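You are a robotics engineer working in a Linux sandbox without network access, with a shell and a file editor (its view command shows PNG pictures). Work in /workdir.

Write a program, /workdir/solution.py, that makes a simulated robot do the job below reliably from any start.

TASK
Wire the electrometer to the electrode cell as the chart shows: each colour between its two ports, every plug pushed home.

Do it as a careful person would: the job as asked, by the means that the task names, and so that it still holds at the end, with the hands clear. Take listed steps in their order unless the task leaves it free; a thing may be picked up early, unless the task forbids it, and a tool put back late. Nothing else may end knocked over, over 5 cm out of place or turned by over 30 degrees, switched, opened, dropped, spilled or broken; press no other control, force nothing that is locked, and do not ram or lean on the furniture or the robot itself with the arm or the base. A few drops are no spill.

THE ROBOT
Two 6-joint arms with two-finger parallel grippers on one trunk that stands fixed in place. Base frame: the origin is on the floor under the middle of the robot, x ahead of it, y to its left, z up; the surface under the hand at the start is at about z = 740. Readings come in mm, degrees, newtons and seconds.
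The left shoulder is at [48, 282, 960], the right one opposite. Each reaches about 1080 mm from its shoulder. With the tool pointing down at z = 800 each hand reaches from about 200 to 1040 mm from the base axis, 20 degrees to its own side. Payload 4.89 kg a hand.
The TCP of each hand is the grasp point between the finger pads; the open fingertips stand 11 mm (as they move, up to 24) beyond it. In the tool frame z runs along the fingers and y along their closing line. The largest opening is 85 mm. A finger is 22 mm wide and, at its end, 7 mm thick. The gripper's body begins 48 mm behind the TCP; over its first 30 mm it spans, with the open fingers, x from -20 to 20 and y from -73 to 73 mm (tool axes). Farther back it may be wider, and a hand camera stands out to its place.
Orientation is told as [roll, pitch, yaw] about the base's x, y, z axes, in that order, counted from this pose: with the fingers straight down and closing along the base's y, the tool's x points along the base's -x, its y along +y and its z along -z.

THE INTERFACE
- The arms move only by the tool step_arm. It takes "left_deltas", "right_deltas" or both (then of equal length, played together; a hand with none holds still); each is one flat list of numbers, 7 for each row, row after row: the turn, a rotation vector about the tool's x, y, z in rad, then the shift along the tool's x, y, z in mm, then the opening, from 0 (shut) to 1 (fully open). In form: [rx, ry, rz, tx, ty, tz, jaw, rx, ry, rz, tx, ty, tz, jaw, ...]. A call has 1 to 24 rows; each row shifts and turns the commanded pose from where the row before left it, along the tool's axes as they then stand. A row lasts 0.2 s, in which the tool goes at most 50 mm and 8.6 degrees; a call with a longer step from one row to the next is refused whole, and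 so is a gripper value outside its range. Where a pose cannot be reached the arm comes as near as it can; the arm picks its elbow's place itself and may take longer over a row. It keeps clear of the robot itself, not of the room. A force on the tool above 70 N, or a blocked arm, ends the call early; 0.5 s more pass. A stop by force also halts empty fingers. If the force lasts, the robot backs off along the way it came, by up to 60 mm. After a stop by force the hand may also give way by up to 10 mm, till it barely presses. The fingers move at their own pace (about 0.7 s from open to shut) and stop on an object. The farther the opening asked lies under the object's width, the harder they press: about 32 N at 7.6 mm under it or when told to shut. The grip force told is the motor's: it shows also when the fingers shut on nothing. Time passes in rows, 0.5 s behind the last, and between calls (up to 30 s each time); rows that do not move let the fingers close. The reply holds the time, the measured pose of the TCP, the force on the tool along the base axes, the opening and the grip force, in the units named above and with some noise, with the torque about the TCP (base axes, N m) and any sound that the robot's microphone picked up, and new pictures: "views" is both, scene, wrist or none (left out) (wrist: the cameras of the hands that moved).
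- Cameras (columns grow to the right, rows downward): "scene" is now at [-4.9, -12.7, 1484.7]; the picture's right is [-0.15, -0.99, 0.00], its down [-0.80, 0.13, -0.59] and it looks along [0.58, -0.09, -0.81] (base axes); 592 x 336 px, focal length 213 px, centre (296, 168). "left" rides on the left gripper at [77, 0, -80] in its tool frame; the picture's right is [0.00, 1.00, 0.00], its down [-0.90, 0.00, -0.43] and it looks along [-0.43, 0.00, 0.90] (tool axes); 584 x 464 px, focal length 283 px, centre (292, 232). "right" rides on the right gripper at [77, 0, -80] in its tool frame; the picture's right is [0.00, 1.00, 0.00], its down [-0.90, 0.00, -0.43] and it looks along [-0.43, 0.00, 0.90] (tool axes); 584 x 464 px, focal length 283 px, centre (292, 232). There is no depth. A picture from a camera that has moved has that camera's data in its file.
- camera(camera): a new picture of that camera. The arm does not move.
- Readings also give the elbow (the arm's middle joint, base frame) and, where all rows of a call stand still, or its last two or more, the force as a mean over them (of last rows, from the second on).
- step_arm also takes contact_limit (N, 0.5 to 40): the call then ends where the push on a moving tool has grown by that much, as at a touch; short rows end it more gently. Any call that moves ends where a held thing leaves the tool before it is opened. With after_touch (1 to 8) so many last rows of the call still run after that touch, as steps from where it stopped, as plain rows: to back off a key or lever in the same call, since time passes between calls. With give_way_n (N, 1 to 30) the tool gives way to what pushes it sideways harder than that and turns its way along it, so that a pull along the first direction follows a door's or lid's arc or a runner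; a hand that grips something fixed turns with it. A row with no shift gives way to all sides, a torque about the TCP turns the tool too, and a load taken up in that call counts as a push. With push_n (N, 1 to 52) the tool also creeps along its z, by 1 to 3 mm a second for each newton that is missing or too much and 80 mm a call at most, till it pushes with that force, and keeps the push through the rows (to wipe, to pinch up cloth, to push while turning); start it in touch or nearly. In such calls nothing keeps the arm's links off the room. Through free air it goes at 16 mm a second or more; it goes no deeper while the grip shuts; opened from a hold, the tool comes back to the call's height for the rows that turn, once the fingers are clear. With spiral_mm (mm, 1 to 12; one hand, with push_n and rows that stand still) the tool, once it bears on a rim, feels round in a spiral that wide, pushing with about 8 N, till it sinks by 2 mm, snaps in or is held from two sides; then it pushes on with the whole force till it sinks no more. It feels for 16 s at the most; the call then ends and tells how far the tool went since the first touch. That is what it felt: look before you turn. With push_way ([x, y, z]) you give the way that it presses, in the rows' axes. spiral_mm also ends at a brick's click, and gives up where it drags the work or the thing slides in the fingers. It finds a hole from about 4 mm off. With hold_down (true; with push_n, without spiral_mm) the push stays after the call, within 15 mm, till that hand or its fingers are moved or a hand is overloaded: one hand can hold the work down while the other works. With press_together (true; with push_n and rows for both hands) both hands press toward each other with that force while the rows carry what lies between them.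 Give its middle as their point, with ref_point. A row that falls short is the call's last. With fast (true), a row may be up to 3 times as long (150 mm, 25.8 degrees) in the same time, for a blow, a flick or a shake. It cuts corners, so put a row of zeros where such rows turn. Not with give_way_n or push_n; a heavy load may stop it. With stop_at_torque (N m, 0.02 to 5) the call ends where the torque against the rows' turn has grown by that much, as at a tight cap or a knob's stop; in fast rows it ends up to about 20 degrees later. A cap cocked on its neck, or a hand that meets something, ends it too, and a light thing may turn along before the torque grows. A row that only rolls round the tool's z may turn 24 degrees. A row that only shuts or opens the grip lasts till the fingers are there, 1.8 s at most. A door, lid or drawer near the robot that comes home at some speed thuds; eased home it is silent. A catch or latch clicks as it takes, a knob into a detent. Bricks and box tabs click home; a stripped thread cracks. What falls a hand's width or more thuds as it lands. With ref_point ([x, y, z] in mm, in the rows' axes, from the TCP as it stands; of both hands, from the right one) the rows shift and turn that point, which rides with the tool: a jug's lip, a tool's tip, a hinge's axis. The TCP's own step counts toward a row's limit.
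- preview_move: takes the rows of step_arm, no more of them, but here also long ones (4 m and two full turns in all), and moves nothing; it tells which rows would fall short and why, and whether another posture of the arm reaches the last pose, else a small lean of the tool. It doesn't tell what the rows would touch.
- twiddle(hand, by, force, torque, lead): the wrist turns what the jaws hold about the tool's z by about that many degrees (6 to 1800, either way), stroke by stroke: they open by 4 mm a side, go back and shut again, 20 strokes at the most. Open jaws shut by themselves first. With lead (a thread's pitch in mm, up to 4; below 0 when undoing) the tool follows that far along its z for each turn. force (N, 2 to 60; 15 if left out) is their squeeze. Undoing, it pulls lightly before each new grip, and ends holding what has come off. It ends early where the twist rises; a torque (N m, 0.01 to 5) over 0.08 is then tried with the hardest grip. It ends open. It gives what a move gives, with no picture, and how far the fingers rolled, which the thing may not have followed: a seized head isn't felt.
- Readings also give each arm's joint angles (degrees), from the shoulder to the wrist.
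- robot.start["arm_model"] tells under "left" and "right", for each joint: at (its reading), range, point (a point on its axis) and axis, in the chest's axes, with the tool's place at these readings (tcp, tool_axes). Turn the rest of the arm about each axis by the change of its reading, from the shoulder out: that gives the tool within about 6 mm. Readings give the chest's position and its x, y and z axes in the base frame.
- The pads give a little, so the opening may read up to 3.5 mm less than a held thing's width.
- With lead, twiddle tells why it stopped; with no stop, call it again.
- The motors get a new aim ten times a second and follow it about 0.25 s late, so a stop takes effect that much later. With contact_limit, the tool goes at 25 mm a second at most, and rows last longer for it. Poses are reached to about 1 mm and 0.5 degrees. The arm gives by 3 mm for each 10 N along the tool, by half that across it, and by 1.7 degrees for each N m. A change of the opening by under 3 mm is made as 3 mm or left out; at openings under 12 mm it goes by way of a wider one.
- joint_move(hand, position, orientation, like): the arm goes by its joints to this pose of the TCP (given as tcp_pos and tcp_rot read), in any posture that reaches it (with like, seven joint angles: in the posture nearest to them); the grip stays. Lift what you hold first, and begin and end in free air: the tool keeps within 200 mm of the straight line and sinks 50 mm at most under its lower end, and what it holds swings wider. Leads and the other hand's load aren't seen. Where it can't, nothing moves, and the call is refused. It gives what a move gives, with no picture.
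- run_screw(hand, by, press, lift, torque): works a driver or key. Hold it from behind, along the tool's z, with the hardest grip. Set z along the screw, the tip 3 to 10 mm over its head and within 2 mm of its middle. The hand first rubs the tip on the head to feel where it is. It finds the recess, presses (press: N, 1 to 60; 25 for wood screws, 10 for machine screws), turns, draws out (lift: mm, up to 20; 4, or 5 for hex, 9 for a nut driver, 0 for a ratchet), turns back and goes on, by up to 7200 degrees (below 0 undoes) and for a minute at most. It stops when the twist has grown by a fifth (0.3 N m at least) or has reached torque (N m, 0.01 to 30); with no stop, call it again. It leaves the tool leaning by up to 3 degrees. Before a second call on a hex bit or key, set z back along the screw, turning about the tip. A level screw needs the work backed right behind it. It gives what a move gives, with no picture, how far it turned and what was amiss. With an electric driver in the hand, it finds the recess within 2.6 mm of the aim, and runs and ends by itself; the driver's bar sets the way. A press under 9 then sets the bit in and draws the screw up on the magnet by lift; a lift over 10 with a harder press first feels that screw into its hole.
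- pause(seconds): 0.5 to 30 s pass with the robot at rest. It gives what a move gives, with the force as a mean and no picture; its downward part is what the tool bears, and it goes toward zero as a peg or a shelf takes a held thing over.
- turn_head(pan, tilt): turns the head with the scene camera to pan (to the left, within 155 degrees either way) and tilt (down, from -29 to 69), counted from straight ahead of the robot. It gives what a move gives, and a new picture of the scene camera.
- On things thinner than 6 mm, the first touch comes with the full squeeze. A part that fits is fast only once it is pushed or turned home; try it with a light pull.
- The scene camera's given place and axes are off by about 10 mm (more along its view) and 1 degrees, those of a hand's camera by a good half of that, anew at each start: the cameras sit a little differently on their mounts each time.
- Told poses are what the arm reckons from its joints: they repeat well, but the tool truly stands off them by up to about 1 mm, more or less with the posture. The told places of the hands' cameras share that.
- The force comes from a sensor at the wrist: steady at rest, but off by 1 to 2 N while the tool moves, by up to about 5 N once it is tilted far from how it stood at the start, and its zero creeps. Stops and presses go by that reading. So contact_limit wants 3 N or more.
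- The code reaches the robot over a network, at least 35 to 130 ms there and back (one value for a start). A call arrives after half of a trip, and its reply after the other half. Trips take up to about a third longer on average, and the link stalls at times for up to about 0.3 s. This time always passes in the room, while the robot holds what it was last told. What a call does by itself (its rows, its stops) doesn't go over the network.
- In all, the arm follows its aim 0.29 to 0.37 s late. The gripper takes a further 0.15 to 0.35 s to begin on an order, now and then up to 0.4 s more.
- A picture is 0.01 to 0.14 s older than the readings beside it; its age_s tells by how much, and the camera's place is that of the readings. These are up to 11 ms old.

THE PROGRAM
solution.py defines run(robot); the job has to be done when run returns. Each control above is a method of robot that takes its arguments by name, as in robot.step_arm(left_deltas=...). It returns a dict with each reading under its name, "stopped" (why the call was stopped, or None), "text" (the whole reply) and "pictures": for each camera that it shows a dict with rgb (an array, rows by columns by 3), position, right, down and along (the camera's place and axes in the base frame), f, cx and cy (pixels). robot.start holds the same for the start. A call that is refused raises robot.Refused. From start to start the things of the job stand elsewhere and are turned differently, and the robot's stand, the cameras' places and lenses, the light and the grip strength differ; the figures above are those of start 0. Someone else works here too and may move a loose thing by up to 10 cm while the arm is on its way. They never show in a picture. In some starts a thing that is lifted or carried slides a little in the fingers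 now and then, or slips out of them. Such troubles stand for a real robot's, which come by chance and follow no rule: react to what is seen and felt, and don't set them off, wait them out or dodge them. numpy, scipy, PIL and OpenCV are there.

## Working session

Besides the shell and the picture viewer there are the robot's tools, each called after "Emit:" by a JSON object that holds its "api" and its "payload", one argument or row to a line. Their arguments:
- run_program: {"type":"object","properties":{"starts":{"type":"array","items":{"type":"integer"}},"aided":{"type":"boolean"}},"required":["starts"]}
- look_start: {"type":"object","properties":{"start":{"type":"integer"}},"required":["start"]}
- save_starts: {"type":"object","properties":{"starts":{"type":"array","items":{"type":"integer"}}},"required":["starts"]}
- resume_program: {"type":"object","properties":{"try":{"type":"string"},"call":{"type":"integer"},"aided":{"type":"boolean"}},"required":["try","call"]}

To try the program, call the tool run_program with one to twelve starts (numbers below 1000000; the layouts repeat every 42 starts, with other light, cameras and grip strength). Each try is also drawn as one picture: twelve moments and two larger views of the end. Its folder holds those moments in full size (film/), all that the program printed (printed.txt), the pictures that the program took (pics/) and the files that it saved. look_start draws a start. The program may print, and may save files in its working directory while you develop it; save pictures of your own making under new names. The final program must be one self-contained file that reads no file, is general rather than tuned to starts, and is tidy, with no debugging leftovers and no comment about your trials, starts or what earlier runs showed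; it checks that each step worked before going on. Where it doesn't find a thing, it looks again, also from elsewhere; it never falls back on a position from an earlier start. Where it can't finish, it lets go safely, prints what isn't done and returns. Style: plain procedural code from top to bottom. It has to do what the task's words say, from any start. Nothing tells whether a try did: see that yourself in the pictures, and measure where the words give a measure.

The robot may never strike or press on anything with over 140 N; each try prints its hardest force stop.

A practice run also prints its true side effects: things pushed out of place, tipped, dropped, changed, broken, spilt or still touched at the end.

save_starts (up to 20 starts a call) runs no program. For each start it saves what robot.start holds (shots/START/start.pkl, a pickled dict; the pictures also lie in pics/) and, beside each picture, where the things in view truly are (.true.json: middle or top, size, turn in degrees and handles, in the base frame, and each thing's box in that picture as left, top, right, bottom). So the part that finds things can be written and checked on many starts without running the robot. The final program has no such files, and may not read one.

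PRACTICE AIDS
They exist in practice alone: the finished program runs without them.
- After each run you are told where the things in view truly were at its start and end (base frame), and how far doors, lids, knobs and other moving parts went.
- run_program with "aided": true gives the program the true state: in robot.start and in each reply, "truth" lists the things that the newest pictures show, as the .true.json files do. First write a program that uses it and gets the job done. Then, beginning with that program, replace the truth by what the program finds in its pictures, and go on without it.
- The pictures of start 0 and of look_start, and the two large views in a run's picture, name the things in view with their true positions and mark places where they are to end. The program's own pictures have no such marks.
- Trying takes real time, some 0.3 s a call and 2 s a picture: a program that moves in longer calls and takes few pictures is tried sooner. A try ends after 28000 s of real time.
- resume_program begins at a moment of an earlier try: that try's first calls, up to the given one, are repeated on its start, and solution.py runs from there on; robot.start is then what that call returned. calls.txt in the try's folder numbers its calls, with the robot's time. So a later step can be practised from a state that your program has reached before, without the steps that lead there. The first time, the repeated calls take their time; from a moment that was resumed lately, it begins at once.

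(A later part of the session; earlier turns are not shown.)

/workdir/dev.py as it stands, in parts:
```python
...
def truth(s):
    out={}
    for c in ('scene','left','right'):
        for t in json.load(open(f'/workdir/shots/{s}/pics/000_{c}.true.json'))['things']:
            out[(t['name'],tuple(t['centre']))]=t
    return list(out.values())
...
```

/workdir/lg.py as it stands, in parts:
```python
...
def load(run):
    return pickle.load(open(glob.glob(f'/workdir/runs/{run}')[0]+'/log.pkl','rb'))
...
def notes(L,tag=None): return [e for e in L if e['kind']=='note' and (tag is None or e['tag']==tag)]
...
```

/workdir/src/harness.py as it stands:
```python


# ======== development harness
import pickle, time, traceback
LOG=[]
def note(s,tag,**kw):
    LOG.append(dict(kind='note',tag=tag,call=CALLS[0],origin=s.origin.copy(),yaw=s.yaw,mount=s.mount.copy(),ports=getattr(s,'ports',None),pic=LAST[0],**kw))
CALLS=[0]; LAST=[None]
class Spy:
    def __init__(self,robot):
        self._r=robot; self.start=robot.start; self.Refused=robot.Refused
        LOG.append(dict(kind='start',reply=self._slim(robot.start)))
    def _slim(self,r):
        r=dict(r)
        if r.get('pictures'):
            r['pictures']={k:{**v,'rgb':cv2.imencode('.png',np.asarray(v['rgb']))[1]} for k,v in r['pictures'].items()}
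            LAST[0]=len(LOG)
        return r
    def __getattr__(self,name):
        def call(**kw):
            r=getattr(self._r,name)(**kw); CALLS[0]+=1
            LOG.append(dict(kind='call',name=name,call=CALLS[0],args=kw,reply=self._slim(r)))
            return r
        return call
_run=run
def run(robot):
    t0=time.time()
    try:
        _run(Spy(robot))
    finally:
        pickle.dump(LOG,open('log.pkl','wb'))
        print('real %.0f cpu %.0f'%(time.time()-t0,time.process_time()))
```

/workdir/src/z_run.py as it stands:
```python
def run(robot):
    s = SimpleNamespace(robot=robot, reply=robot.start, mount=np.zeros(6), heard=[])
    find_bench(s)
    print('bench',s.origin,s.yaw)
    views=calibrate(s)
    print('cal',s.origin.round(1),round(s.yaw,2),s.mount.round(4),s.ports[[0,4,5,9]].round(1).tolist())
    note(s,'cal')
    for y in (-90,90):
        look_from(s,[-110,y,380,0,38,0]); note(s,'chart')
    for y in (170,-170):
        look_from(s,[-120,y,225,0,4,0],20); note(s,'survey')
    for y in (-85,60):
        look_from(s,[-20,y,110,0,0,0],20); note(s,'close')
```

```bash
cd /workdir && ls -la . src && cat build.sh && cat src/a_head.py src/b_geom.py
```

```text
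.:
total 120
drwxr-xr-x  8 agent agent  4096 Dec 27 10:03 .
drwxr-xr-x 22 root  root   4096 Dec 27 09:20 ..
-rw-r--r--  1 agent agent  2007 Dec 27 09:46 base.py
-rw-r--r--  1 agent agent   146 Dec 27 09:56 build.sh
-rw-r--r--  1 agent agent   761 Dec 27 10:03 calls.py
-rw-r--r--  1 agent agent   927 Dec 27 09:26 dev.py
-rw-r--r--  1 agent agent  1111 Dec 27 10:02 lg.py
-rw-r--r--  1 agent agent   622 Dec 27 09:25 mont.py
drwxr-xr-x  2 agent agent  4096 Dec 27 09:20 pics
-rw-r--r--  1 agent agent  2446 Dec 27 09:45 rough.pkl
drwxr-xr-x 17 agent agent  4096 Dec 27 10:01 runs
drwxr-xr-x 32 agent agent  4096 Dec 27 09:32 shots
-rw-r--r--  1 agent agent   398 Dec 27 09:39 show.py
-rw-r--r--  1 agent agent 20629 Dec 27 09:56 solution.py
drwxr-xr-x  2 agent agent  4096 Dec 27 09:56 src
drwxr-xr-x  3 agent agent  4096 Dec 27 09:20 start0
-rw-r--r--  1 agent agent   337 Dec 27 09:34 t1.py
-rw-r--r--  1 agent agent  2725 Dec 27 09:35 t2.py
-rw-r--r--  1 agent agent   822 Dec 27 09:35 t3.py
-rw-r--r--  1 agent agent  2379 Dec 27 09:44 t4.py
-rw-r--r--  1 agent agent   901 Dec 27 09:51 t5.py
-rw-r--r--  1 agent agent   676 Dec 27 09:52 t6.py
-rw-r--r--  1 agent agent  1509 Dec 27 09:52 t7.py
-rw-r--r--  1 agent agent   517 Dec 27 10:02 t8.py
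drwxr-xr-x  2 agent agent  4096 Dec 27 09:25 v

src:
total 40
drwxr-xr-x 2 agent agent  4096 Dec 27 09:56 .
drwxr-xr-x 8 agent agent  4096 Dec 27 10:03 ..
-rw-r--r-- 1 agent agent  1419 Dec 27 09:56 a_head.py
-rw-r--r-- 1 agent agent 10560 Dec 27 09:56 b_geom.py
-rw-r--r-- 1 agent agent  6953 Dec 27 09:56 c_find.py
-rw-r--r-- 1 agent agent  1150 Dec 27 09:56 harness.py
-rw-r--r-- 1 agent agent   547 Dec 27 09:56 z_run.py
cd /workdir; cat src/[a-g]_*.py src/z_run.py src/harness.py > solution.py; python3 -c "import ast;ast.parse(open('/workdir/solution.py').read())"
"""Wire the electrometer to the electrode cell as the chart shows.

One hand does the job.  It finds the two rows of ports, calibrates its camera on them, reads
the chart and the port labels, and then takes the plugs one by one from the bench to their ports.

Places are given in the bench frame, in mm: the origin is on the bench top, midway between the
two boxes and in the plane of their front panels; x points into the boxes, y to the left, z up.
A pose of the hand is (x, y, z, yaw, tilt, roll); at tilt > 0 the fingers point forward.
"""
from itertools import combinations, permutations, product
from types import SimpleNamespace

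import cv2
import numpy as np
from scipy.ndimage import map_coordinates
from scipy.optimize import least_squares, minimize
from scipy.spatial.transform import Rotation

# The equipment.
PITCH = 43.0
PORT_Y = np.array([side * 135.0 - k * PITCH for side in (1, -1) for k in range(-2, 3)])
PORT_Z = 38.0
PORT_RADIUS = 9.0
PLUG_RADIUS = 6.5
BODY_END = 16.0  # lengths along a plug count from the middle of its body
RELIEF_END = -28.0
PIN_END = 34.0
COLOURS = ("red", "green", "blue", "yellow", "white")

# The robot.
BENCH_HEIGHT = 740.0
FULL_OPENING = 85.0
FINGERTIP = 23.5  # how far the nearly shut fingers stand beyond the TCP
TOOL_DOWN = np.diag([-1.0, 1.0, -1.0])
JOINTS = [0, 1, 3, 4, 5, 6]
X, Y, Z = np.eye(3)


class Stuck(Exception):
    """The job cannot be carried on."""


# ---------------------------------------------------------------- geometry and motion

def heading(yaw):
    return np.array([np.cos(np.radians(yaw)), np.sin(np.radians(yaw)), 0.0])


def wrap(angle):
    return (angle + 180.0) % 360.0 - 180.0


def spin(yaw):
    return Rotation.from_euler("z", yaw, degrees=True).as_matrix()


def tool_axes(yaw, tilt, roll):
    return Rotation.from_euler("xyz", [roll, -tilt, yaw], degrees=True).as_matrix() @ TOOL_DOWN


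def to_base(s, pose):
    return s.origin + spin(s.yaw) @ np.array(pose[:3], float), spin(s.yaw) @ tool_axes(*pose[3:])


def told_pose(reply, hand):
    roll, pitch, yaw = reply[hand + "_tcp_rot"]
    return np.array(reply[hand + "_tcp_pos"], float), tool_axes(yaw, -pitch, roll)


def hand_place(s):
    """The measured place and axes of the tool in the bench frame."""
    place, axes = told_pose(s.reply, s.hand)
    return spin(-s.yaw) @ (place - s.origin), spin(-s.yaw) @ axes


def hand_pose(s):
    place, axes = hand_place(s)
    roll, pitch, yaw = Rotation.from_matrix(axes @ TOOL_DOWN).as_euler("xyz", degrees=True)
    return np.r_[place, s.pose[3] + wrap(yaw - s.pose[3]), -pitch, roll]


def hand_force(s):
    return spin(-s.yaw) @ np.array(s.reply[s.hand + "_wrist_force"], float)


def grip_width(s):
    return s.reply[s.hand + "_grip_width"]


def take_hand(s, hand):
    """Make this hand the one that the moves are for."""
    s.hand = hand
    s.aim = told_pose(s.reply, hand)
    s.opening = min(grip_width(s), FULL_OPENING)
    s.pose = np.zeros(6)
    s.pose = hand_pose(s)


def set_frame(s, shift, turn):
    """Move the bench frame by a shift and a turn given in its present axes."""
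    s.origin = s.origin + spin(s.yaw) @ shift
    s.yaw += turn
    s.pose = np.r_[spin(-turn) @ (s.pose[:3] - shift), s.pose[3] - turn, s.pose[4:]]


def move(s, *poses, opening=None, pace=45.0, rest=0, look=False, touching=False, **options):
    """Go through the poses at pace mm a row, then stand still for rest rows.

    Returns whether the hand went all the way.  With look, s.view is a new picture.
    """
    if opening is not None:
        s.opening = opening
    path = []
    for pose in poses:
        way = np.array(pose, float) - s.pose
        count = int(max(1, np.ceil(np.linalg.norm(way[:3]) / pace), np.ceil(np.linalg.norm(way[3:]) / 7.5)))
        path += [s.pose + way * (k + 1) / count for k in range(count)]
        s.pose = path[-1]
    path += [s.pose] * rest
    for first in range(0, len(path), 24):
        rows = []
        for pose in path[first:first + 24]:
            place, axes = to_base(s, pose)
            rows += [*Rotation.from_matrix(s.aim[1].T @ axes).as_rotvec(), *(s.aim[1].T @ (place - s.aim[0])),
                     s.opening / FULL_OPENING]
            s.aim = place, axes
        if look and first + 24 >= len(path):
            options["views"] = "wrist"
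        s.reply = s.robot.step_arm(**{s.hand + "_deltas": [float(v) for v in rows]}, **options)
        s.heard += [line for line in s.reply["text"].splitlines() if line.startswith("heard")]
        if s.reply["stopped"]:
            break
    place, axes = told_pose(s.reply, s.hand)
    miss = place - s.aim[0]
    twist = Rotation.from_matrix(s.aim[1].T @ axes).as_rotvec()
    arrived = not s.reply["stopped"] and (touching or (np.linalg.norm(miss) < 4 and np.linalg.norm(twist) < 0.03))
    if s.reply["stopped"] or not arrived:
        s.aim = place, axes
        s.pose = hand_pose(s)
    elif not touching:
        miss, twist = np.clip(miss, -2, 2), np.clip(twist, -0.01, 0.01)
        s.aim = s.aim[0] + 0.4 * miss, s.aim[1] @ Rotation.from_rotvec(0.4 * twist).as_matrix()
    if look:
        pictures = s.reply.get("pictures") or {}
        if s.hand not in pictures:
            pictures = s.robot.camera(camera=s.hand)["pictures"]
        s.picture = pictures[s.hand]
        s.view = make_view(s, s.picture, s.mount)
    return arrived


def solve_arm(s, pose, angles):
    """Joint angles that give the pose, beginning from these, and how far they miss it."""
    model = s.robot.start["arm_model"][s.hand]
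    place, axes = to_base(s, pose)
    place = place - s.robot.start["chest position"]
    angles = np.array(angles, float)
    for _ in range(40):
        turned, shifted, hinges, pivots = np.eye(3), np.zeros(3), [], []
        for joint, change in zip(JOINTS, np.radians(angles - model["at"])[JOINTS]):
            axis, point = np.array(model["axis"][joint]), np.array(model["point"][joint])
            hinges.append(turned @ axis)
            pivots.append(turned @ point + shifted)
            step = cv2.Rodrigues(axis * change)[0]
            shifted = shifted + turned @ (point - step @ point)
            turned = turned @ step
        tcp = turned @ model["tcp"] + shifted
        twist = Rotation.from_matrix(axes @ np.array(model["tool_axes"]) @ turned.T).as_rotvec()
        error = np.r_[place - tcp, 200 * twist]
        if np.linalg.norm(error) < 0.5:
            break
        jacobian = np.r_[np.cross(hinges, tcp - np.array(pivots)).T, 200 * np.array(hinges).T]
        change = np.linalg.solve(jacobian.T @ jacobian + 100 * np.eye(6), jacobian.T @ error)
        angles[JOINTS] += np.degrees(change * min(1.0, 0.4 / np.abs(change).max()))
    return angles, np.linalg.norm(error)


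def within_reach(s, pose):
    """The pose with its yaw counted the way that the wrist can turn, or None if out of reach."""
    model = s.robot.start["arm_model"][s.hand]
    angles, _ = solve_arm(s, [*pose[:3], 0.0, 0.0, 0.0], model["at"])
    sense = np.sign(model["axis"][6][2])
    wrist = wrap(angles[6] + sense * pose[3])
    pose = np.r_[pose[:3], sense * (wrist - angles[6]), pose[4:]]
    angles[6] = wrist
    angles, miss = solve_arm(s, pose, angles)
    low, high = np.array(model["range"])[JOINTS].T
    inside = np.all((angles[JOINTS] > low + 2) & (angles[JOINTS] < high - 2)) and angles[3] > 12
    return pose if miss < 1 and inside else None


def nearest_reachable(s, pose):
    """The pose, made more upright and brought toward the middle of the bench if the arm needs that."""
    for share, pull in product((1.0, 0.6, 0.0), (0.0, 0.15, 0.3)):
        trial = np.array(pose, float)
        trial[4:] *= share
        trial[:2] += pull * (np.array([-60.0, 0.0]) - trial[:2])
        trial = within_reach(s, trial)
        if trial is not None:
            return trial
    return np.array(pose, float)


def look_from(s, pose, opening=None):
    move(s, nearest_reachable(s, pose), opening=opening, rest=1, look=True)
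    return s.view


# ---------------------------------------------------------------- pictures

def make_view(s, picture, mount=np.zeros(6)):
    """A picture with its camera in the bench frame; mount corrects the camera's place and turn."""
    axes = spin(-s.yaw) @ np.column_stack([picture["right"], picture["down"], picture["along"]])
    return SimpleNamespace(rgb=np.asarray(picture["rgb"], np.float32), f=picture["f"], tints=None,
                           centre=np.array([picture["cx"], picture["cy"]]) - 0.5,
                           eye=spin(-s.yaw) @ (picture["position"] - s.origin) + axes @ mount[:3],
                           axes=axes @ cv2.Rodrigues(mount[3:])[0])


def project(view, points):
    local = (points - view.eye) @ view.axes
    return view.centre + view.f * local[..., :2] / np.maximum(local[..., 2:], 1e-3)


def plane_map(view, corner, across, down):
    """The homography from the pixels of a plane, spanned by two steps from a corner, to the picture."""
    lens = np.array([[view.f, 0, view.centre[0]], [0, view.f, view.centre[1]], [0, 0, 1]])
    return lens @ view.axes.T @ np.column_stack([across, down, corner - view.eye])


def flatten(view, image, corner, across, down, size, outside=0):
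    """The image as it falls on a plane, size = (columns, rows) steps large."""
    return cv2.warpPerspective(image, plane_map(view, np.asarray(corner, float), across, down), size,
                               flags=cv2.INTER_LINEAR | cv2.WARP_INVERSE_MAP, borderValue=(outside,) * 4)


def blur(image, sigma):
    return cv2.GaussianBlur(image, (0, 0), sigma)


def shifted(image, columns, rows):
    """The image's values so many columns and rows away from each pixel."""
    return cv2.warpAffine(image, np.array([[1.0, 0, columns], [0, 1.0, rows]]), image.shape[::-1],
                          flags=cv2.INTER_NEAREST | cv2.WARP_INVERSE_MAP)


def peaks(score, spacing, least):
    """Rows and columns of the local maxima, the highest first."""
    rows, columns = np.nonzero((score == cv2.dilate(score, np.ones((spacing, spacing)))) & (score > least))
    order = np.argsort(-score[rows, columns])
    return list(zip(rows[order], columns[order]))


def find_discs(view, corner, across, down, size, radius):
    """The middles of the dark discs of this radius (in steps) on a plane."""
    grey = flatten(view, view.rgb.mean(axis=2), corner, across, down, size)
    level = np.log(blur(grey, 1.0) + 8)
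    slope_v, slope_u = np.gradient(level)
    strength = np.hypot(slope_u, slope_v) + 0.025
    v, u = np.mgrid[-int(radius) - 5:int(radius) + 6, -int(radius) - 5:int(radius) + 6]
    ring = np.exp(-(np.hypot(u, v) - radius) ** 2 / 4.5)
    ring /= ring.sum() * np.maximum(np.hypot(u, v), 1)
    score = cv2.filter2D(slope_u / strength, -1, ring * u) + cv2.filter2D(slope_v / strength, -1, ring * v)
    angles = np.linspace(0, 2 * np.pi, 64, endpoint=False)[:, None]
    terms = np.hstack([np.cos(angles), np.sin(angles), angles ** 0, np.cos(2 * angles), np.sin(2 * angles)])
    found = []
    for row, column in peaks(score, int(2 * radius) | 1, 0.25)[:24]:
        middle, rim = np.array([column, row], float), radius
        for _ in range(3):
            radii = rim + np.linspace(-4, 4, 33)
            rays = map_coordinates(level, [middle[1] + np.sin(angles) * radii, middle[0] + np.cos(angles) * radii], order=1)
            rise = np.clip(np.gradient(rays, axis=1), 0, None) ** 3 + 1e-12
            edge = (rise * radii).sum(axis=1) / rise.sum(axis=1)
            weight = np.ones(len(edge))
            for _ in range(4):
                fit = np.linalg.lstsq(terms * weight[:, None], edge * weight, rcond=None)[0]
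                weight = 1 / np.sqrt(1 + ((terms @ fit - edge) / 0.4) ** 2)
            middle, rim = middle + fit[:2], fit[2]
        if np.percentile(np.abs(terms @ fit - edge), 85) < 1.0 and abs(rim / radius - 1) < 0.2:
            found.append(corner + middle[0] * across + middle[1] * down)
    return np.array(found).reshape(-1, 3)
```

```bash
cd /workdir && cat src/c_find.py src/z_run.py src/harness.py lg.py calls.py mont.py dev.py t8.py
```

```text
# ---------------------------------------------------------------- finding the ports

def guess_bench(s, pictures):
    """Likely places (x, y, yaw) of the bench frame in the base frame: two rows of five dark spots under bright tops."""
    base = SimpleNamespace(origin=np.zeros(3), yaw=0.0)
    step, corner, size = 3.0, np.array([100.0, -1000.0, BENCH_HEIGHT + PORT_Z]), (350, 667)
    maps = []
    for picture in pictures:
        view = make_view(base, picture)
        grey = view.rgb.mean(axis=2)
        ports = flatten(view, grey, corner, step * X, step * Y, size)
        level = np.log(ports + 15)
        spots = (blur(level, 13 / step) - blur(level, 4 / step)) * cv2.erode(np.uint8(ports > 0), np.ones((9, 9)))
        maps.append((spots, np.log(blur(flatten(view, grey, corner + 40 * Z, step * X, step * Y, size), 5 / step) + 15)))
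    guesses = []
    for yaw in np.arange(-90.0, 91.0, 3.0):
        inward, along = heading(yaw)[:2] / step, heading(yaw + 90)[:2] / step
        total = np.zeros(size[::-1], np.float32)
        for spots, tops in maps:
            between = np.maximum(shifted(spots, *PITCH / 2 * along), shifted(spots, *-PITCH / 2 * along)).clip(0)
            bright = np.minimum(shifted(tops, *10 * inward), shifted(tops, *70 * inward)) - shifted(tops, *-14 * inward)
            port = np.clip((spots - between) / 0.08, -0.25, 1) * (0.4 + np.clip(2 * bright, 0, 0.6))
            row = sum(shifted(port, *k * PITCH * along) for k in range(-2, 3))
            row = cv2.dilate(row.clip(0) ** 2, np.ones((3, 3)))
            total += cv2.dilate(shifted(row, *PORT_Y[2] * along) + shifted(row, *PORT_Y[7] * along), np.ones((9, 9)))
        total = blur(total, 2)
        guesses += [(total[v, u], corner[0] + step * u, corner[1] + step * v, yaw) for v, u in peaks(total, 41, 0)[:3]]
    places = []
    for _, x, y, yaw in sorted(guesses, reverse=True):
        if all(np.hypot(x - p[0], y - p[1]) > 120 or abs(yaw - p[2]) > 20 for p in places):
            places.append((x, y, yaw))
    return places[:3]


def choose_hand(s):
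    """Work with the arm that stands nearer to the leads; draw the other one back to its own side."""
    corners = [to_base(s, [-150, y, 0, 0, 0, 0])[0][:2] for y in (-250, 370)]
    pivots = {hand: np.array(model["point"][0][:2]) for hand, model in s.robot.start["arm_model"].items()}
    worker, idle = sorted(pivots, key=lambda hand: max(np.linalg.norm(c - pivots[hand]) for c in corners))
    take_hand(s, idle)
    rest = [pivots[idle][0] + 340, pivots[idle][1] * 1.1, BENCH_HEIGHT + 360]
    move(s, np.r_[spin(-s.yaw) @ (rest - s.origin), s.pose[3:]])
    take_hand(s, worker)


def panel_discs(view):
    return find_discs(view, np.array([0.0, 340.0, 110.0]), -0.5 * Y, -0.5 * Z, (1360, 300), 2 * PORT_RADIUS)


def match_rows(view):
    """The shift and turn of the bench frame that put the most ports on discs in the view, and their number."""
    discs = panel_discs(view)
    discs = view.eye + (discs - view.eye) * ((PORT_Z - view.eye[2]) / (discs[:, 2:] - view.eye[2]))
    spots = discs[:, 0] + 1j * discs[:, 1]
    best = 0, np.zeros(3), 0.0
    for (a, b), (i, j) in product(permutations(spots, 2), combinations(range(10), 2)):
        scale = (a - b) / (1j * (PORT_Y[i] - PORT_Y[j]))
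        if j - i < 3 or abs(abs(scale) - 1) > 0.08 or abs(np.angle(scale)) > 0.35:
            continue
        middle = a - scale * 1j * PORT_Y[i]
        gaps = np.abs(middle + scale * 1j * PORT_Y[:, None] - spots).min(axis=1)
        count = np.sum(np.where(gaps < 4, 1 - gaps / 40, 0))
        if count > best[0]:
            best = count, np.array([middle.real, middle.imag, 0.0]), np.degrees(np.angle(scale))
    return best


def find_bench(s):
    """Set the bench frame from the first pictures, and confirm it with a closer look."""
    pictures = list(s.robot.start["pictures"].values())
    pan, tilt = s.robot.start["head pan, tilt"]
    for turn in (0, -25, 25):
        if turn:
            pictures = [s.robot.turn_head(pan=pan + turn, tilt=tilt)["pictures"]["scene"], s.picture]
        for x, y, yaw in guess_bench(s, pictures):
            s.origin, s.yaw = np.array([x, y, BENCH_HEIGHT]), yaw
            choose_hand(s)
            for pose in ([-150, 0, 260, 0, 18, 0], [-190, 40, 260, 0, 20, 0]):
                count, shift, twist = match_rows(look_from(s, pose, FULL_OPENING))
                if count > 7.2:
                    set_frame(s, shift, twist)
                    return
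    raise Stuck("the ports were not found")


def port_places(boxes):
    """The ten ports, from the place and yaw of the middle port of each box."""
    return np.array([box[:3] - k * PITCH * heading(box[3] + 90) for box in boxes.reshape(2, 4) for k in range(-2, 3)])


def calibrate(s):
    """Fit the camera's mount and the places of the ports to pictures of the ports from many sides."""
    poses = [[-85, 135, 150, 0, 22, 0], [-50, 135, 100, 0, 10, 0], [-95, 30, 150, 40, 15, 0],
             [-95, -30, 150, -40, 15, 0], [-50, -135, 100, 0, 10, 0], [-85, -135, 150, 0, 22, 0],
             [-60, 0, 150, 0, 42, 0]]
    spare = [[-100, 80, 130, 20, 25, 0], [-100, -80, 130, -20, 25, 0], [-120, 0, 200, 0, 25, 0]]
    boxes = np.array([0, PORT_Y[2], PORT_Z, 0, 0, PORT_Y[7], PORT_Z, 0])
    pictures, sightings = [], []

    def misses(unknown):
        ports = port_places(unknown[6:])
        errors = [(project(make_view(s, picture, unknown[:6]), ports[seen]) - pixels).ravel()
                  for picture, seen, pixels in sightings]
        return np.concatenate(errors + [unknown[:3] / 30, unknown[3:6] / 0.05, (unknown[6:] - boxes) / 100])

    for number, pose in enumerate([None] + poses + spare):
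        if pose is not None:
            look_from(s, pose)
        pictures.append(s.picture)
        view = make_view(s, s.picture, s.mount)
        discs = panel_discs(view)
        gaps = np.linalg.norm(project(view, port_places(boxes))[:, None] - project(view, discs), axis=2)
        scale = view.f / np.linalg.norm(port_places(boxes) - view.eye, axis=1)
        seen = np.nonzero(gaps.min(axis=1, initial=1e3) < 14 * scale)[0]
        if len(seen) >= 2:
            sightings.append((s.picture, seen, project(view, discs)[gaps.argmin(axis=1)[seen]]))
        if not sightings:
            continue
        fit = least_squares(misses, np.r_[s.mount, boxes], loss="soft_l1", f_scale=0.3, x_scale="jac")
        s.mount, boxes = fit.x[:6], fit.x[6:]
        if number >= len(poses) and len(sightings) >= len(poses) and np.percentile(np.abs(fit.fun), 80) < 1:
            break
    else:
        raise Stuck("the camera could not be calibrated on the ports")
    ports = port_places(boxes)
    shift = ports.mean(axis=0) - PORT_Z * Z
    turn = np.degrees(np.arctan2(ports[9, 0] - ports[0, 0], ports[0, 1] - ports[9, 1]))
    set_frame(s, shift, turn)
    s.ports = (ports - shift) @ spin(turn)
    return [make_view(s, picture, s.mount) for picture in pictures]


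def run(robot):
    s = SimpleNamespace(robot=robot, reply=robot.start, mount=np.zeros(6), heard=[])
    find_bench(s)
    print('bench',s.origin,s.yaw)
    views=calibrate(s)
    print('cal',s.origin.round(1),round(s.yaw,2),s.mount.round(4),s.ports[[0,4,5,9]].round(1).tolist())
    note(s,'cal')
    for y in (-90,90):
        look_from(s,[-110,y,380,0,38,0]); note(s,'chart')
    for y in (170,-170):
        look_from(s,[-120,y,225,0,4,0],20); note(s,'survey')
    for y in (-85,60):
        look_from(s,[-20,y,110,0,0,0],20); note(s,'close')


# ======== development harness
import pickle, time, traceback
LOG=[]
def note(s,tag,**kw):
    LOG.append(dict(kind='note',tag=tag,call=CALLS[0],origin=s.origin.copy(),yaw=s.yaw,mount=s.mount.copy(),ports=getattr(s,'ports',None),pic=LAST[0],**kw))
CALLS=[0]; LAST=[None]
class Spy:
    def __init__(self,robot):
        self._r=robot; self.start=robot.start; self.Refused=robot.Refused
        LOG.append(dict(kind='start',reply=self._slim(robot.start)))
    def _slim(self,r):
        r=dict(r)
        if r.get('pictures'):
            r['pictures']={k:{**v,'rgb':cv2.imencode('.png',np.asarray(v['rgb']))[1]} for k,v in r['pictures'].items()}
            LAST[0]=len(LOG)
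        return r
    def __getattr__(self,name):
        def call(**kw):
            r=getattr(self._r,name)(**kw); CALLS[0]+=1
            LOG.append(dict(kind='call',name=name,call=CALLS[0],args=kw,reply=self._slim(r)))
            return r
        return call
_run=run
def run(robot):
    t0=time.time()
    try:
        _run(Spy(robot))
    finally:
        pickle.dump(LOG,open('log.pkl','wb'))
        print('real %.0f cpu %.0f'%(time.time()-t0,time.process_time()))
import pickle, cv2, glob, numpy as np, importlib, sys
from types import SimpleNamespace as NS
from mont import mont
import solution as S
def load(run):
    return pickle.load(open(glob.glob(f'/workdir/runs/{run}')[0]+'/log.pkl','rb'))
def pic(L,i,cam='left'):
    p=dict(L[i]['reply']['pictures'][cam]); p['rgb']=cv2.imdecode(p['rgb'],1); return p
def state(n): return NS(origin=n['origin'],yaw=n['yaw'],mount=n['mount'],ports=n['ports'],hand='left')
def view(L,n,i=None):
    return S.make_view(state(n),pic(L,n['pic'] if i is None else i),n['mount'])
def notes(L,tag=None): return [e for e in L if e['kind']=='note' and (tag is None or e['tag']==tag)]
def bgr(im):
    im=np.clip(im,0,255).astype('u1')
    return np.ascontiguousarray(im[...,::-1]) if im.ndim==3 else cv2.cvtColor(im,cv2.COLOR_GRAY2BGR)
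def truths(L,n):
    T={}
    for e in L:
        if e is n: break
        for t in (e.get('reply') or {}).get('truth') or []:
            if 'plug' in t['name']: T[(t['name'].split()[0],tuple(t['centre']))]=S.spin(-n['yaw'])@(np.array(t['centre'])-n['origin'])
    return [(k[0],v) for k,v in T.items()]
from lg import *
L=load(sys.argv[1]); a,b=int(sys.argv[2]),int(sys.argv[3])
n=notes(L)[-1]
for e in L:
    if e['kind']=='note' and a<=e['call']<=b: print('   NOTE',e['tag'])
    if e['kind']=='call' and a<=e['call']<=b:
        r=e['reply']
        if 'left_tcp_pos' not in r: print(e['call'],e['name']); continue
        p=S.spin(-n['yaw'])@(np.array(r['left_tcp_pos'])-n['origin']); ro=r['left_tcp_rot']
        print(e['call'],r['t'],p.round(1),'y%.1f t%.1f r%.1f'%(S.wrap(ro[2]-n['yaw']),-ro[1],ro[0]),'F',(S.spin(-n['yaw'])@r['left_wrist_force']).round(1),'w',r['left_grip_width'],('J',r['left_joint angles']) if len(sys.argv)>4 else '',[l[:200] for l in r['text'].split('\n') if not l.startswith(('left','right','chest','head ','t:','pictures'))] or '')
import sys, numpy as np, cv2
def mont(files,out,cols=2,scale=1.0):
    ims=[cv2.imread(f) if isinstance(f,str) else f for f in files]
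    ims=[cv2.resize(i,None,fx=scale,fy=scale,interpolation=cv2.INTER_CUBIC if scale>=1 else cv2.INTER_AREA) for i in ims]
    h=max(i.shape[0] for i in ims); w=max(i.shape[1] for i in ims)
    rows=(len(ims)+cols-1)//cols
    M=np.zeros((rows*h,cols*w,3),np.uint8)
    for k,i in enumerate(ims):
        M[k//cols*h:k//cols*h+i.shape[0],k%cols*w:k%cols*w+i.shape[1]]=i
    cv2.imwrite(out,M)
if __name__=='__main__':
    mont(sys.argv[4:],sys.argv[1],int(sys.argv[2]),float(sys.argv[3]))
import numpy as np, cv2, pickle, json
def load(s):
    return pickle.load(open(f'/workdir/shots/{s}/start.pkl','rb'))
def truth(s):
    out={}
    for c in ('scene','left','right'):
        for t in json.load(open(f'/workdir/shots/{s}/pics/000_{c}.true.json'))['things']:
            out[(t['name'],tuple(t['centre']))]=t
    return list(out.values())
def proj(p,X):
    d=np.asarray(X,float)-p['position']
    z=d@p['along']
    return np.stack([p['cx']+p['f']*(d@p['right'])/z,p['cy']+p['f']*(d@p['down'])/z],-1),z
def ortho(p,o,u,v,w,h,s=1.0):
    a,b=np.meshgrid(np.arange(int(w/s))*s,np.arange(int(h/s))*s)
    X=np.asarray(o,float)+a[...,None]*np.asarray(u,float)+b[...,None]*np.asarray(v,float)
    uv,z=proj(p,X)
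    uv[z<=0]=-10
    return cv2.remap(p['rgb'],uv[...,0].astype('f')-.5,uv[...,1].astype('f')-.5,cv2.INTER_CUBIC)
def save(f,rgb): cv2.imwrite(f,np.ascontiguousarray(rgb[...,::-1]) if rgb.ndim==3 else rgb)
from lg import *
ims=[]
for r in sorted(glob.glob('runs/00[89]_*')):
    L=load(r[5:]); o=[]
    for n in notes(L,'survey'):
        v=view(L,n); o.append(S.flatten(v,v.rgb,[100,520,0],-1.2*S.Y,-1.2*S.X,(800,320)))
    im=bgr(np.hstack([o[0][:,:433],o[1][:,433:]]))
    for y in (400,-390): cv2.line(im,(int((520-y)/1.2),0),(int((520-y)/1.2),320),(255,0,255))
    cv2.line(im,(0,int(340/1.2)),(800,int(340/1.2)),(255,0,255)); cv2.putText(im,r[9:],(5,20),0,.7,(255,0,255),2)
    ims.append(im)
mont(ims,'v/a.png',2,1)
```

```bash
cd /workdir && python3 t8.py && python3 calls.py 008_start27 0 20 j
```

```text
1 6.0 [-280.7  546.4  375.6] y-0.1 t-0.0 r0.0 F [-0.1 -0.2  0.1] w 85.1 ('J', [-88.4, 1.4, 0.0, 92.8, 94.2, 90.0, -88.4]) 
2 9.1 [-174.5  100.8  282.5] y0.0 t14.3 r0.1 F [-0.4 -1.2  0.8] w 85.1 ('J', [-56.4, -53.0, 0.0, 139.2, 94.3, 78.2, -55.4]) 
3 11.3 [-86.2 129.2 151.9] y-0.3 t22.1 r0.1 F [-0.1 -1.4  2.1] w 85.1 ('J', [-48.1, -21.6, 0.0, 154.4, 148.0, 73.7, -46.1]) 
4 13.2 [-50.9 129.7 101.3] y-0.2 t10.1 r-0.2 F [-0.2 -0.5  0.8] w 85.1 ('J', [-36.6, -0.8, 0.0, 145.7, 152.9, 83.8, -36.2]) 
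5 16.1 [-97.   25.1 152.1] y40.0 t15.4 r-0.2 F [ 0.2 -0.6  1. ] w 85.1 ('J', [-14.7, -17.6, 0.0, 150.2, 146.6, 96.4, 24.6]) 
6 19.9 [-96.8 -34.8 151.6] y-40.1 t15.0 r0.0 F [-0.1 -0.5  1.1] w 85.1 ('J', [-19.0, -20.3, 0.0, 149.6, 137.1, 77.2, -58.1]) 
7 22.5 [ -51.6 -140.6  101.1] y-0.3 t10.1 r-0.1 F [-0.4 -0.6  0.8] w 85.1 ('J', [9.0, 5.3, 0.0, 140.0, 155.4, 91.5, 8.7]) 
8 24.4 [ -86.9 -139.8  151.8] y-0.3 t21.8 r-0.2 F [ 0.2 -1.1  1.8] w 85.1 ('J', [11.4, -7.8, 0.0, 148.3, 161.9, 94.0, 10.5]) 
9 26.8 [-62.3  -5.1 151.3] y0.1 t25.2 r-0.1 F [-0.2 -2.   1.9] w 85.1 ('J', [-18.3, -14.4, 0.0, 155.1, 164.8, 82.3, -16.4]) 
   NOTE cal
10 29.6 [-110.7  -90.7  380.1] y0.0 t37.9 r0.1 F [-0.6 -1.7  2.9] w 85.1 ('J', [2.2, -44.0, 0.0, 136.6, 130.4, 91.6, 1.8]) 
   NOTE chart
11 31.0 [-109.8    4.5  380.3] y-0.1 t38.0 r0.2 F [-0.4 -1.9  2.9] w 85.1 ('J', [-34.7, -57.1, 0.0, 137.6, 113.4, 69.6, -28.6]) 
   NOTE chart
12 32.8 [-109.5    5.   379. ] y-0.1 t38.0 r0.1 F [-0.5 -2.2  2.9] w 19.9 ('J', [-34.9, -57.0, 0.0, 137.8, 113.5, 69.5, -28.8]) 
   NOTE survey
13 35.1 [-121.1 -170.3  225.9] y0.1 t3.9 r0.2 F [ 0.4 -0.2  0.3] w 19.9 ('J', [15.5, -15.4, 0.0, 131.1, 119.4, 91.2, 15.6]) 
   NOTE survey
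14 36.9 [-20.6 -85.6 109.9] y0.1 t-0.1 r-0.2 F [-0.1 -0.5  0.1] w 19.9 ('J', [0.0, 6.4, 0.0, 131.6, 137.9, 89.8, 0.2]) 
   NOTE close
15 38.8 [-20.   59.6 109.7] y0.1 t-0.1 r-0.2 F [ 0.2 -0.8  0.2] w 19.9 ('J', [-20.7, 3.7, 0.0, 134.8, 138.3, 89.8, -20.5]) 
   NOTE close
```

View /workdir/v/a.png

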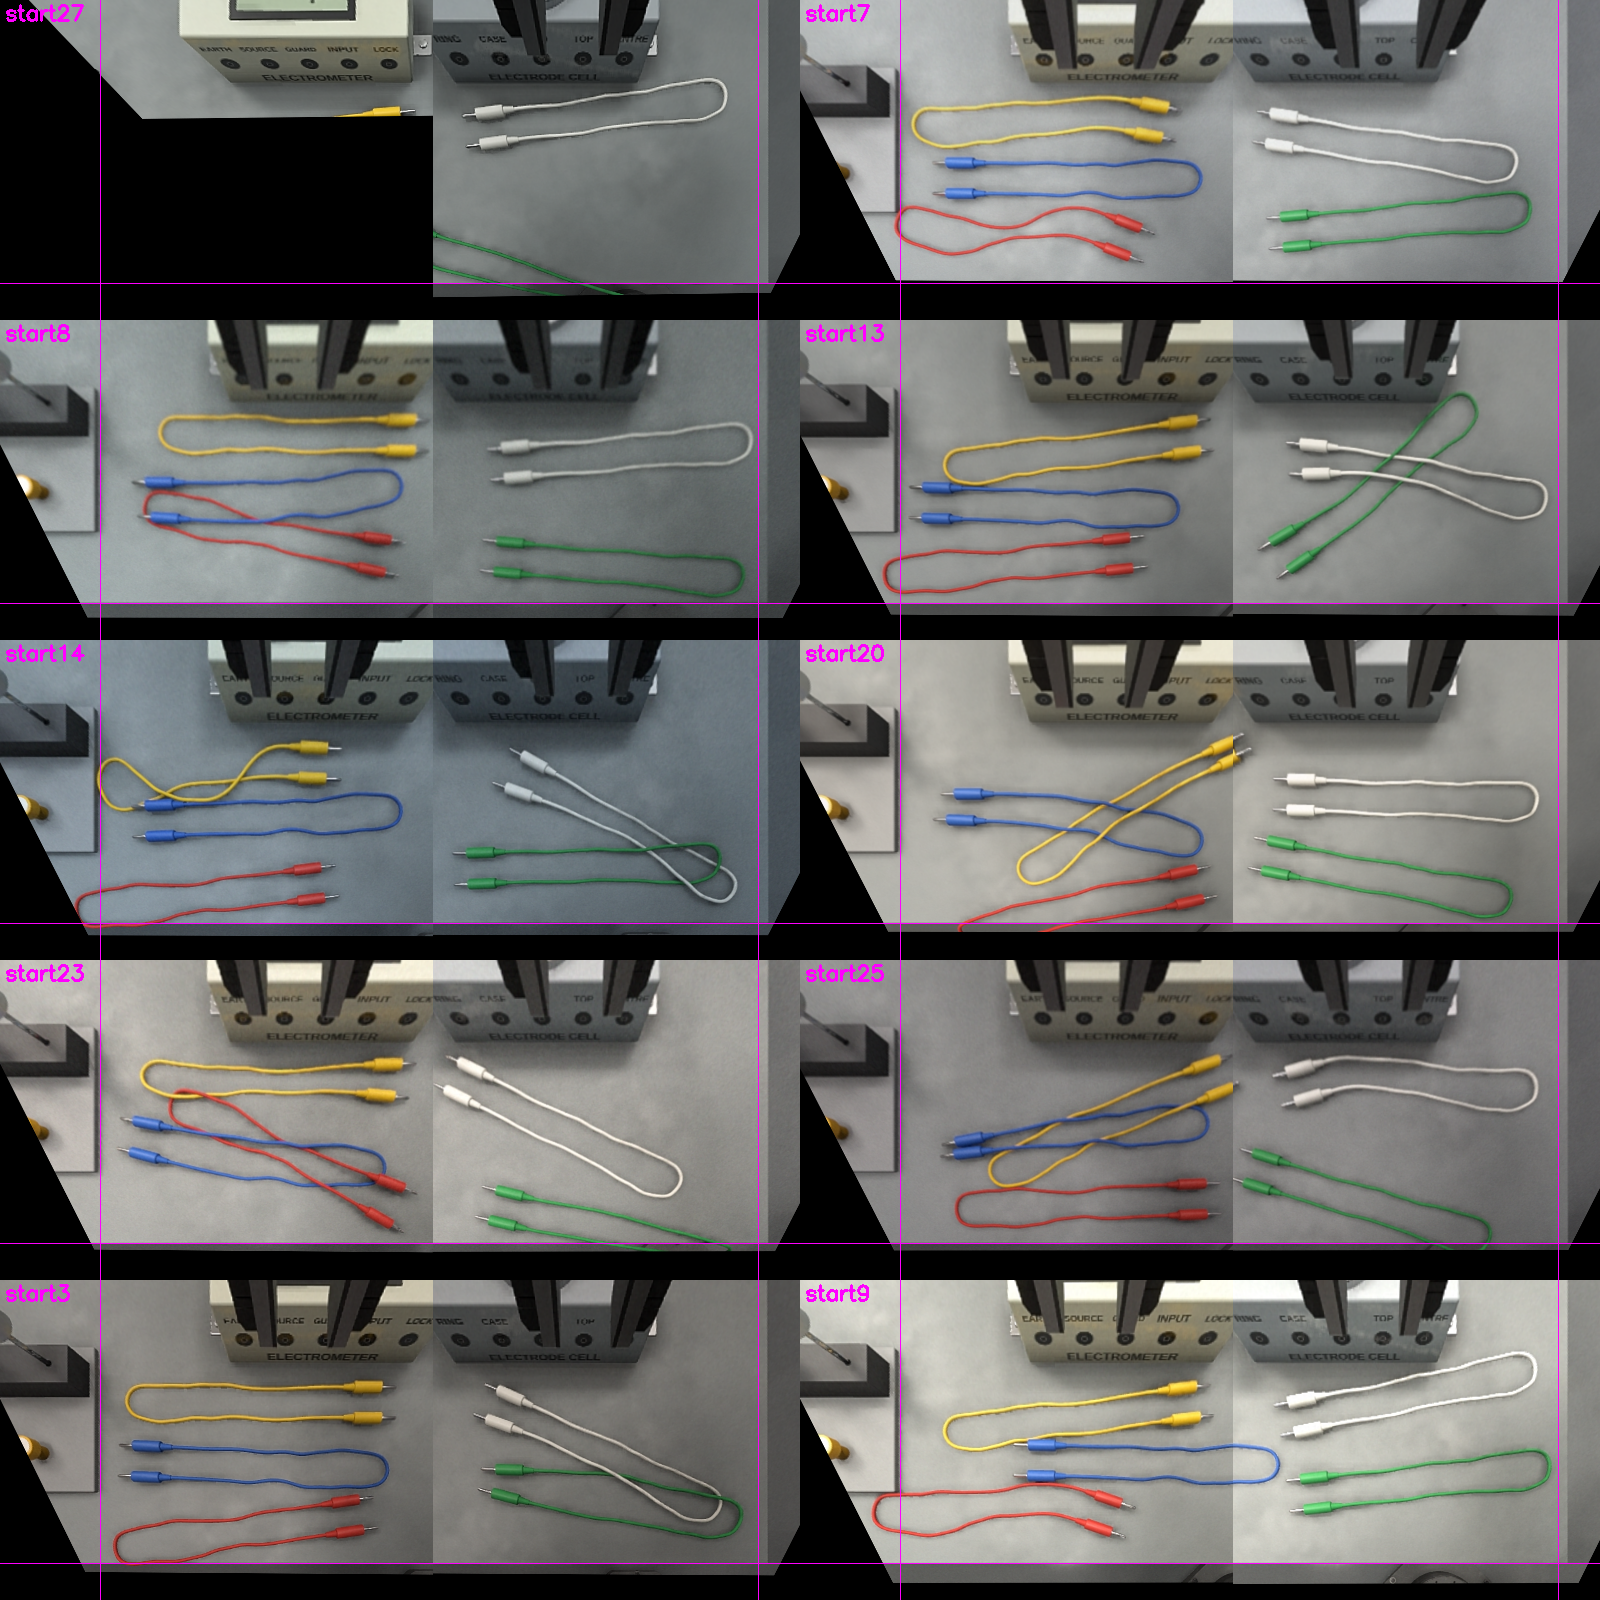

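```bash
cd /workdir && python3 -c "
from lg import *
L=load('008_start27')
for e in L:
    if e['kind']=='call' and e['call'] in (2,9,11,12):
        print(e['call'], e['reply']['stopped']); print('\n'.join(l for l in e['reply']['text'].split('\n') if not l.startswith(('right','chest','head'))))
m=L[0]['reply']['arm_model']['left']
for k in m: print(k,m[k])
n=notes(L)[-1]; print(n['origin'],n['yaw'])
"
python3 -c "
from dev import *
for s in range(30):
    T=truth(s)
    b=[t for t in T if 'plug' not in t['name'] and ('meter' in t['name'] and 'therm' not in t['name'] or 'cell' in t['name'])]
    print(s,[(t['name'],t['centre'],t.get('yaw',t.get('turn'))) for t in b])
" | cut -c1-220
```

```text
2 None
t: 9.1
left_tcp_pos: [314.6, 471.8, 1021.2]
left_tcp_rot: [0.1, -14.3, 0.1]
left_wrist_force: [-0.4, -1.2, 0.8]
left_ft_torque: [0.15, -0.04, 0.06]
left_grip_width: 85.1
left_grasp_force: 0.2
left_joint angles: [-56.4, -53.0, 0.0, 139.2, 94.3, 78.2, -55.4]
left_elbow: [-122.0, 133.0, 1215.1]
left hand out of reach, approached as far as the arm can: row 11 (row 11: the arm would meet the robot's body; short by 21.0 mm and 1.0 degrees)
left joints allow a turn about the tool's z of: [120.0, -230.0]
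9 None
t: 26.8
left_tcp_pos: [427.0, 366.1, 890.0]
left_tcp_rot: [-0.1, -25.2, 0.2]
left_wrist_force: [-0.2, -2.0, 1.9]
left_ft_torque: [0.26, 0.06, 0.15]
left_grip_width: 85.1
left_grasp_force: 0.1
left_joint angles: [-18.3, -14.4, 0.0, 155.1, 164.8, 82.3, -16.4]
left_elbow: [-38.0, 380.1, 1372.0]
left joints allow a turn about the tool's z of: [150.0, -190.0]
11 None
t: 31.0
left_tcp_pos: [379.4, 375.6, 1119.0]
left_tcp_rot: [0.2, -38.0, 0.0]
left_wrist_force: [-0.4, -1.9, 2.9]
left_ft_torque: [0.22, 0.15, 0.2]
left_grip_width: 85.1
left_grasp_force: 0.0
left_joint angles: [-34.7, -57.1, 0.0, 137.6, 113.4, 69.6, -28.6]
left_elbow: [-229.0, 211.2, 1191.0]
left hand out of reach, approached as far as the arm can: row 3 (row 3: the arm would meet the robot's body; short by 41.0 mm and 0.0 degrees)
left joints allow a turn about the tool's z of: [140.0, -200.0]
12 None
t: 32.8
left_tcp_pos: [379.7, 376.1, 1117.7]
left_tcp_rot: [0.1, -38.0, 0.0]
left_wrist_force: [-0.5, -2.2, 2.9]
left_ft_torque: [0.24, 0.15, 0.23]
left_grip_width: 19.9
left_grasp_force: 0.2
left_joint angles: [-34.9, -57.0, 0.0, 137.8, 113.5, 69.5, -28.8]
left_elbow: [-227.9, 210.1, 1190.7]
left hand out of reach, approached as far as the arm can: row 1 (row 1: the arm would meet the robot's body; short by 37.0 mm and 5.0 degrees)
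left joints allow a turn about the tool's z of: [140.0, -200.0]
at [-88.44, 1.39, 0.0, 92.79, 94.19, 90.0, -88.44]
range [[-170.0, 170.0], [-95.0, 112.0], [0.0, 0.0], [2.0, 164.0], [-66.0, 273.0], [-170.0, 170.0], [-175.0, 175.0]]
point [[60.0, 420.0, 0.0], [198.0, 416.2, 0.0], [198.0, 416.2, 0.0], [67.3, 430.1, 424.9], [77.9, 821.0, 396.3], [204.9, 817.5, 396.3], [207.6, 917.5, 296.3]]
axis [[0.0, 0.0, -1.0], [-0.9996, 0.0272, 0.0], [0.0, 0.0, 0.0], [-0.9996, 0.0272, 0.0], [0.9996, -0.0272, 0.0], [0.0272, 0.9996, 0.0002], [0.0001, -0.0002, 1.0]]
slides [False, False, False, False, False, False, False]
tcp [207.6, 917.5, 154.3]
tool_axes [[-1.0, 0.0, 0.0001], [0.0, 1.0, 0.0002], [-0.0001, 0.0002, -1.0]]
[489.25123693 371.23922657 738.66538858] 0.07016868472081053
0 []
1 []
2 []
3 []
4 []
5 []
6 []
7 []
8 []
9 []
10 []
11 []
12 []
13 []
14 []
15 []
16 []
17 []
18 []
19 []
20 []
21 []
22 []
23 []
24 []
25 []
26 []
27 []
28 []
29 []
```

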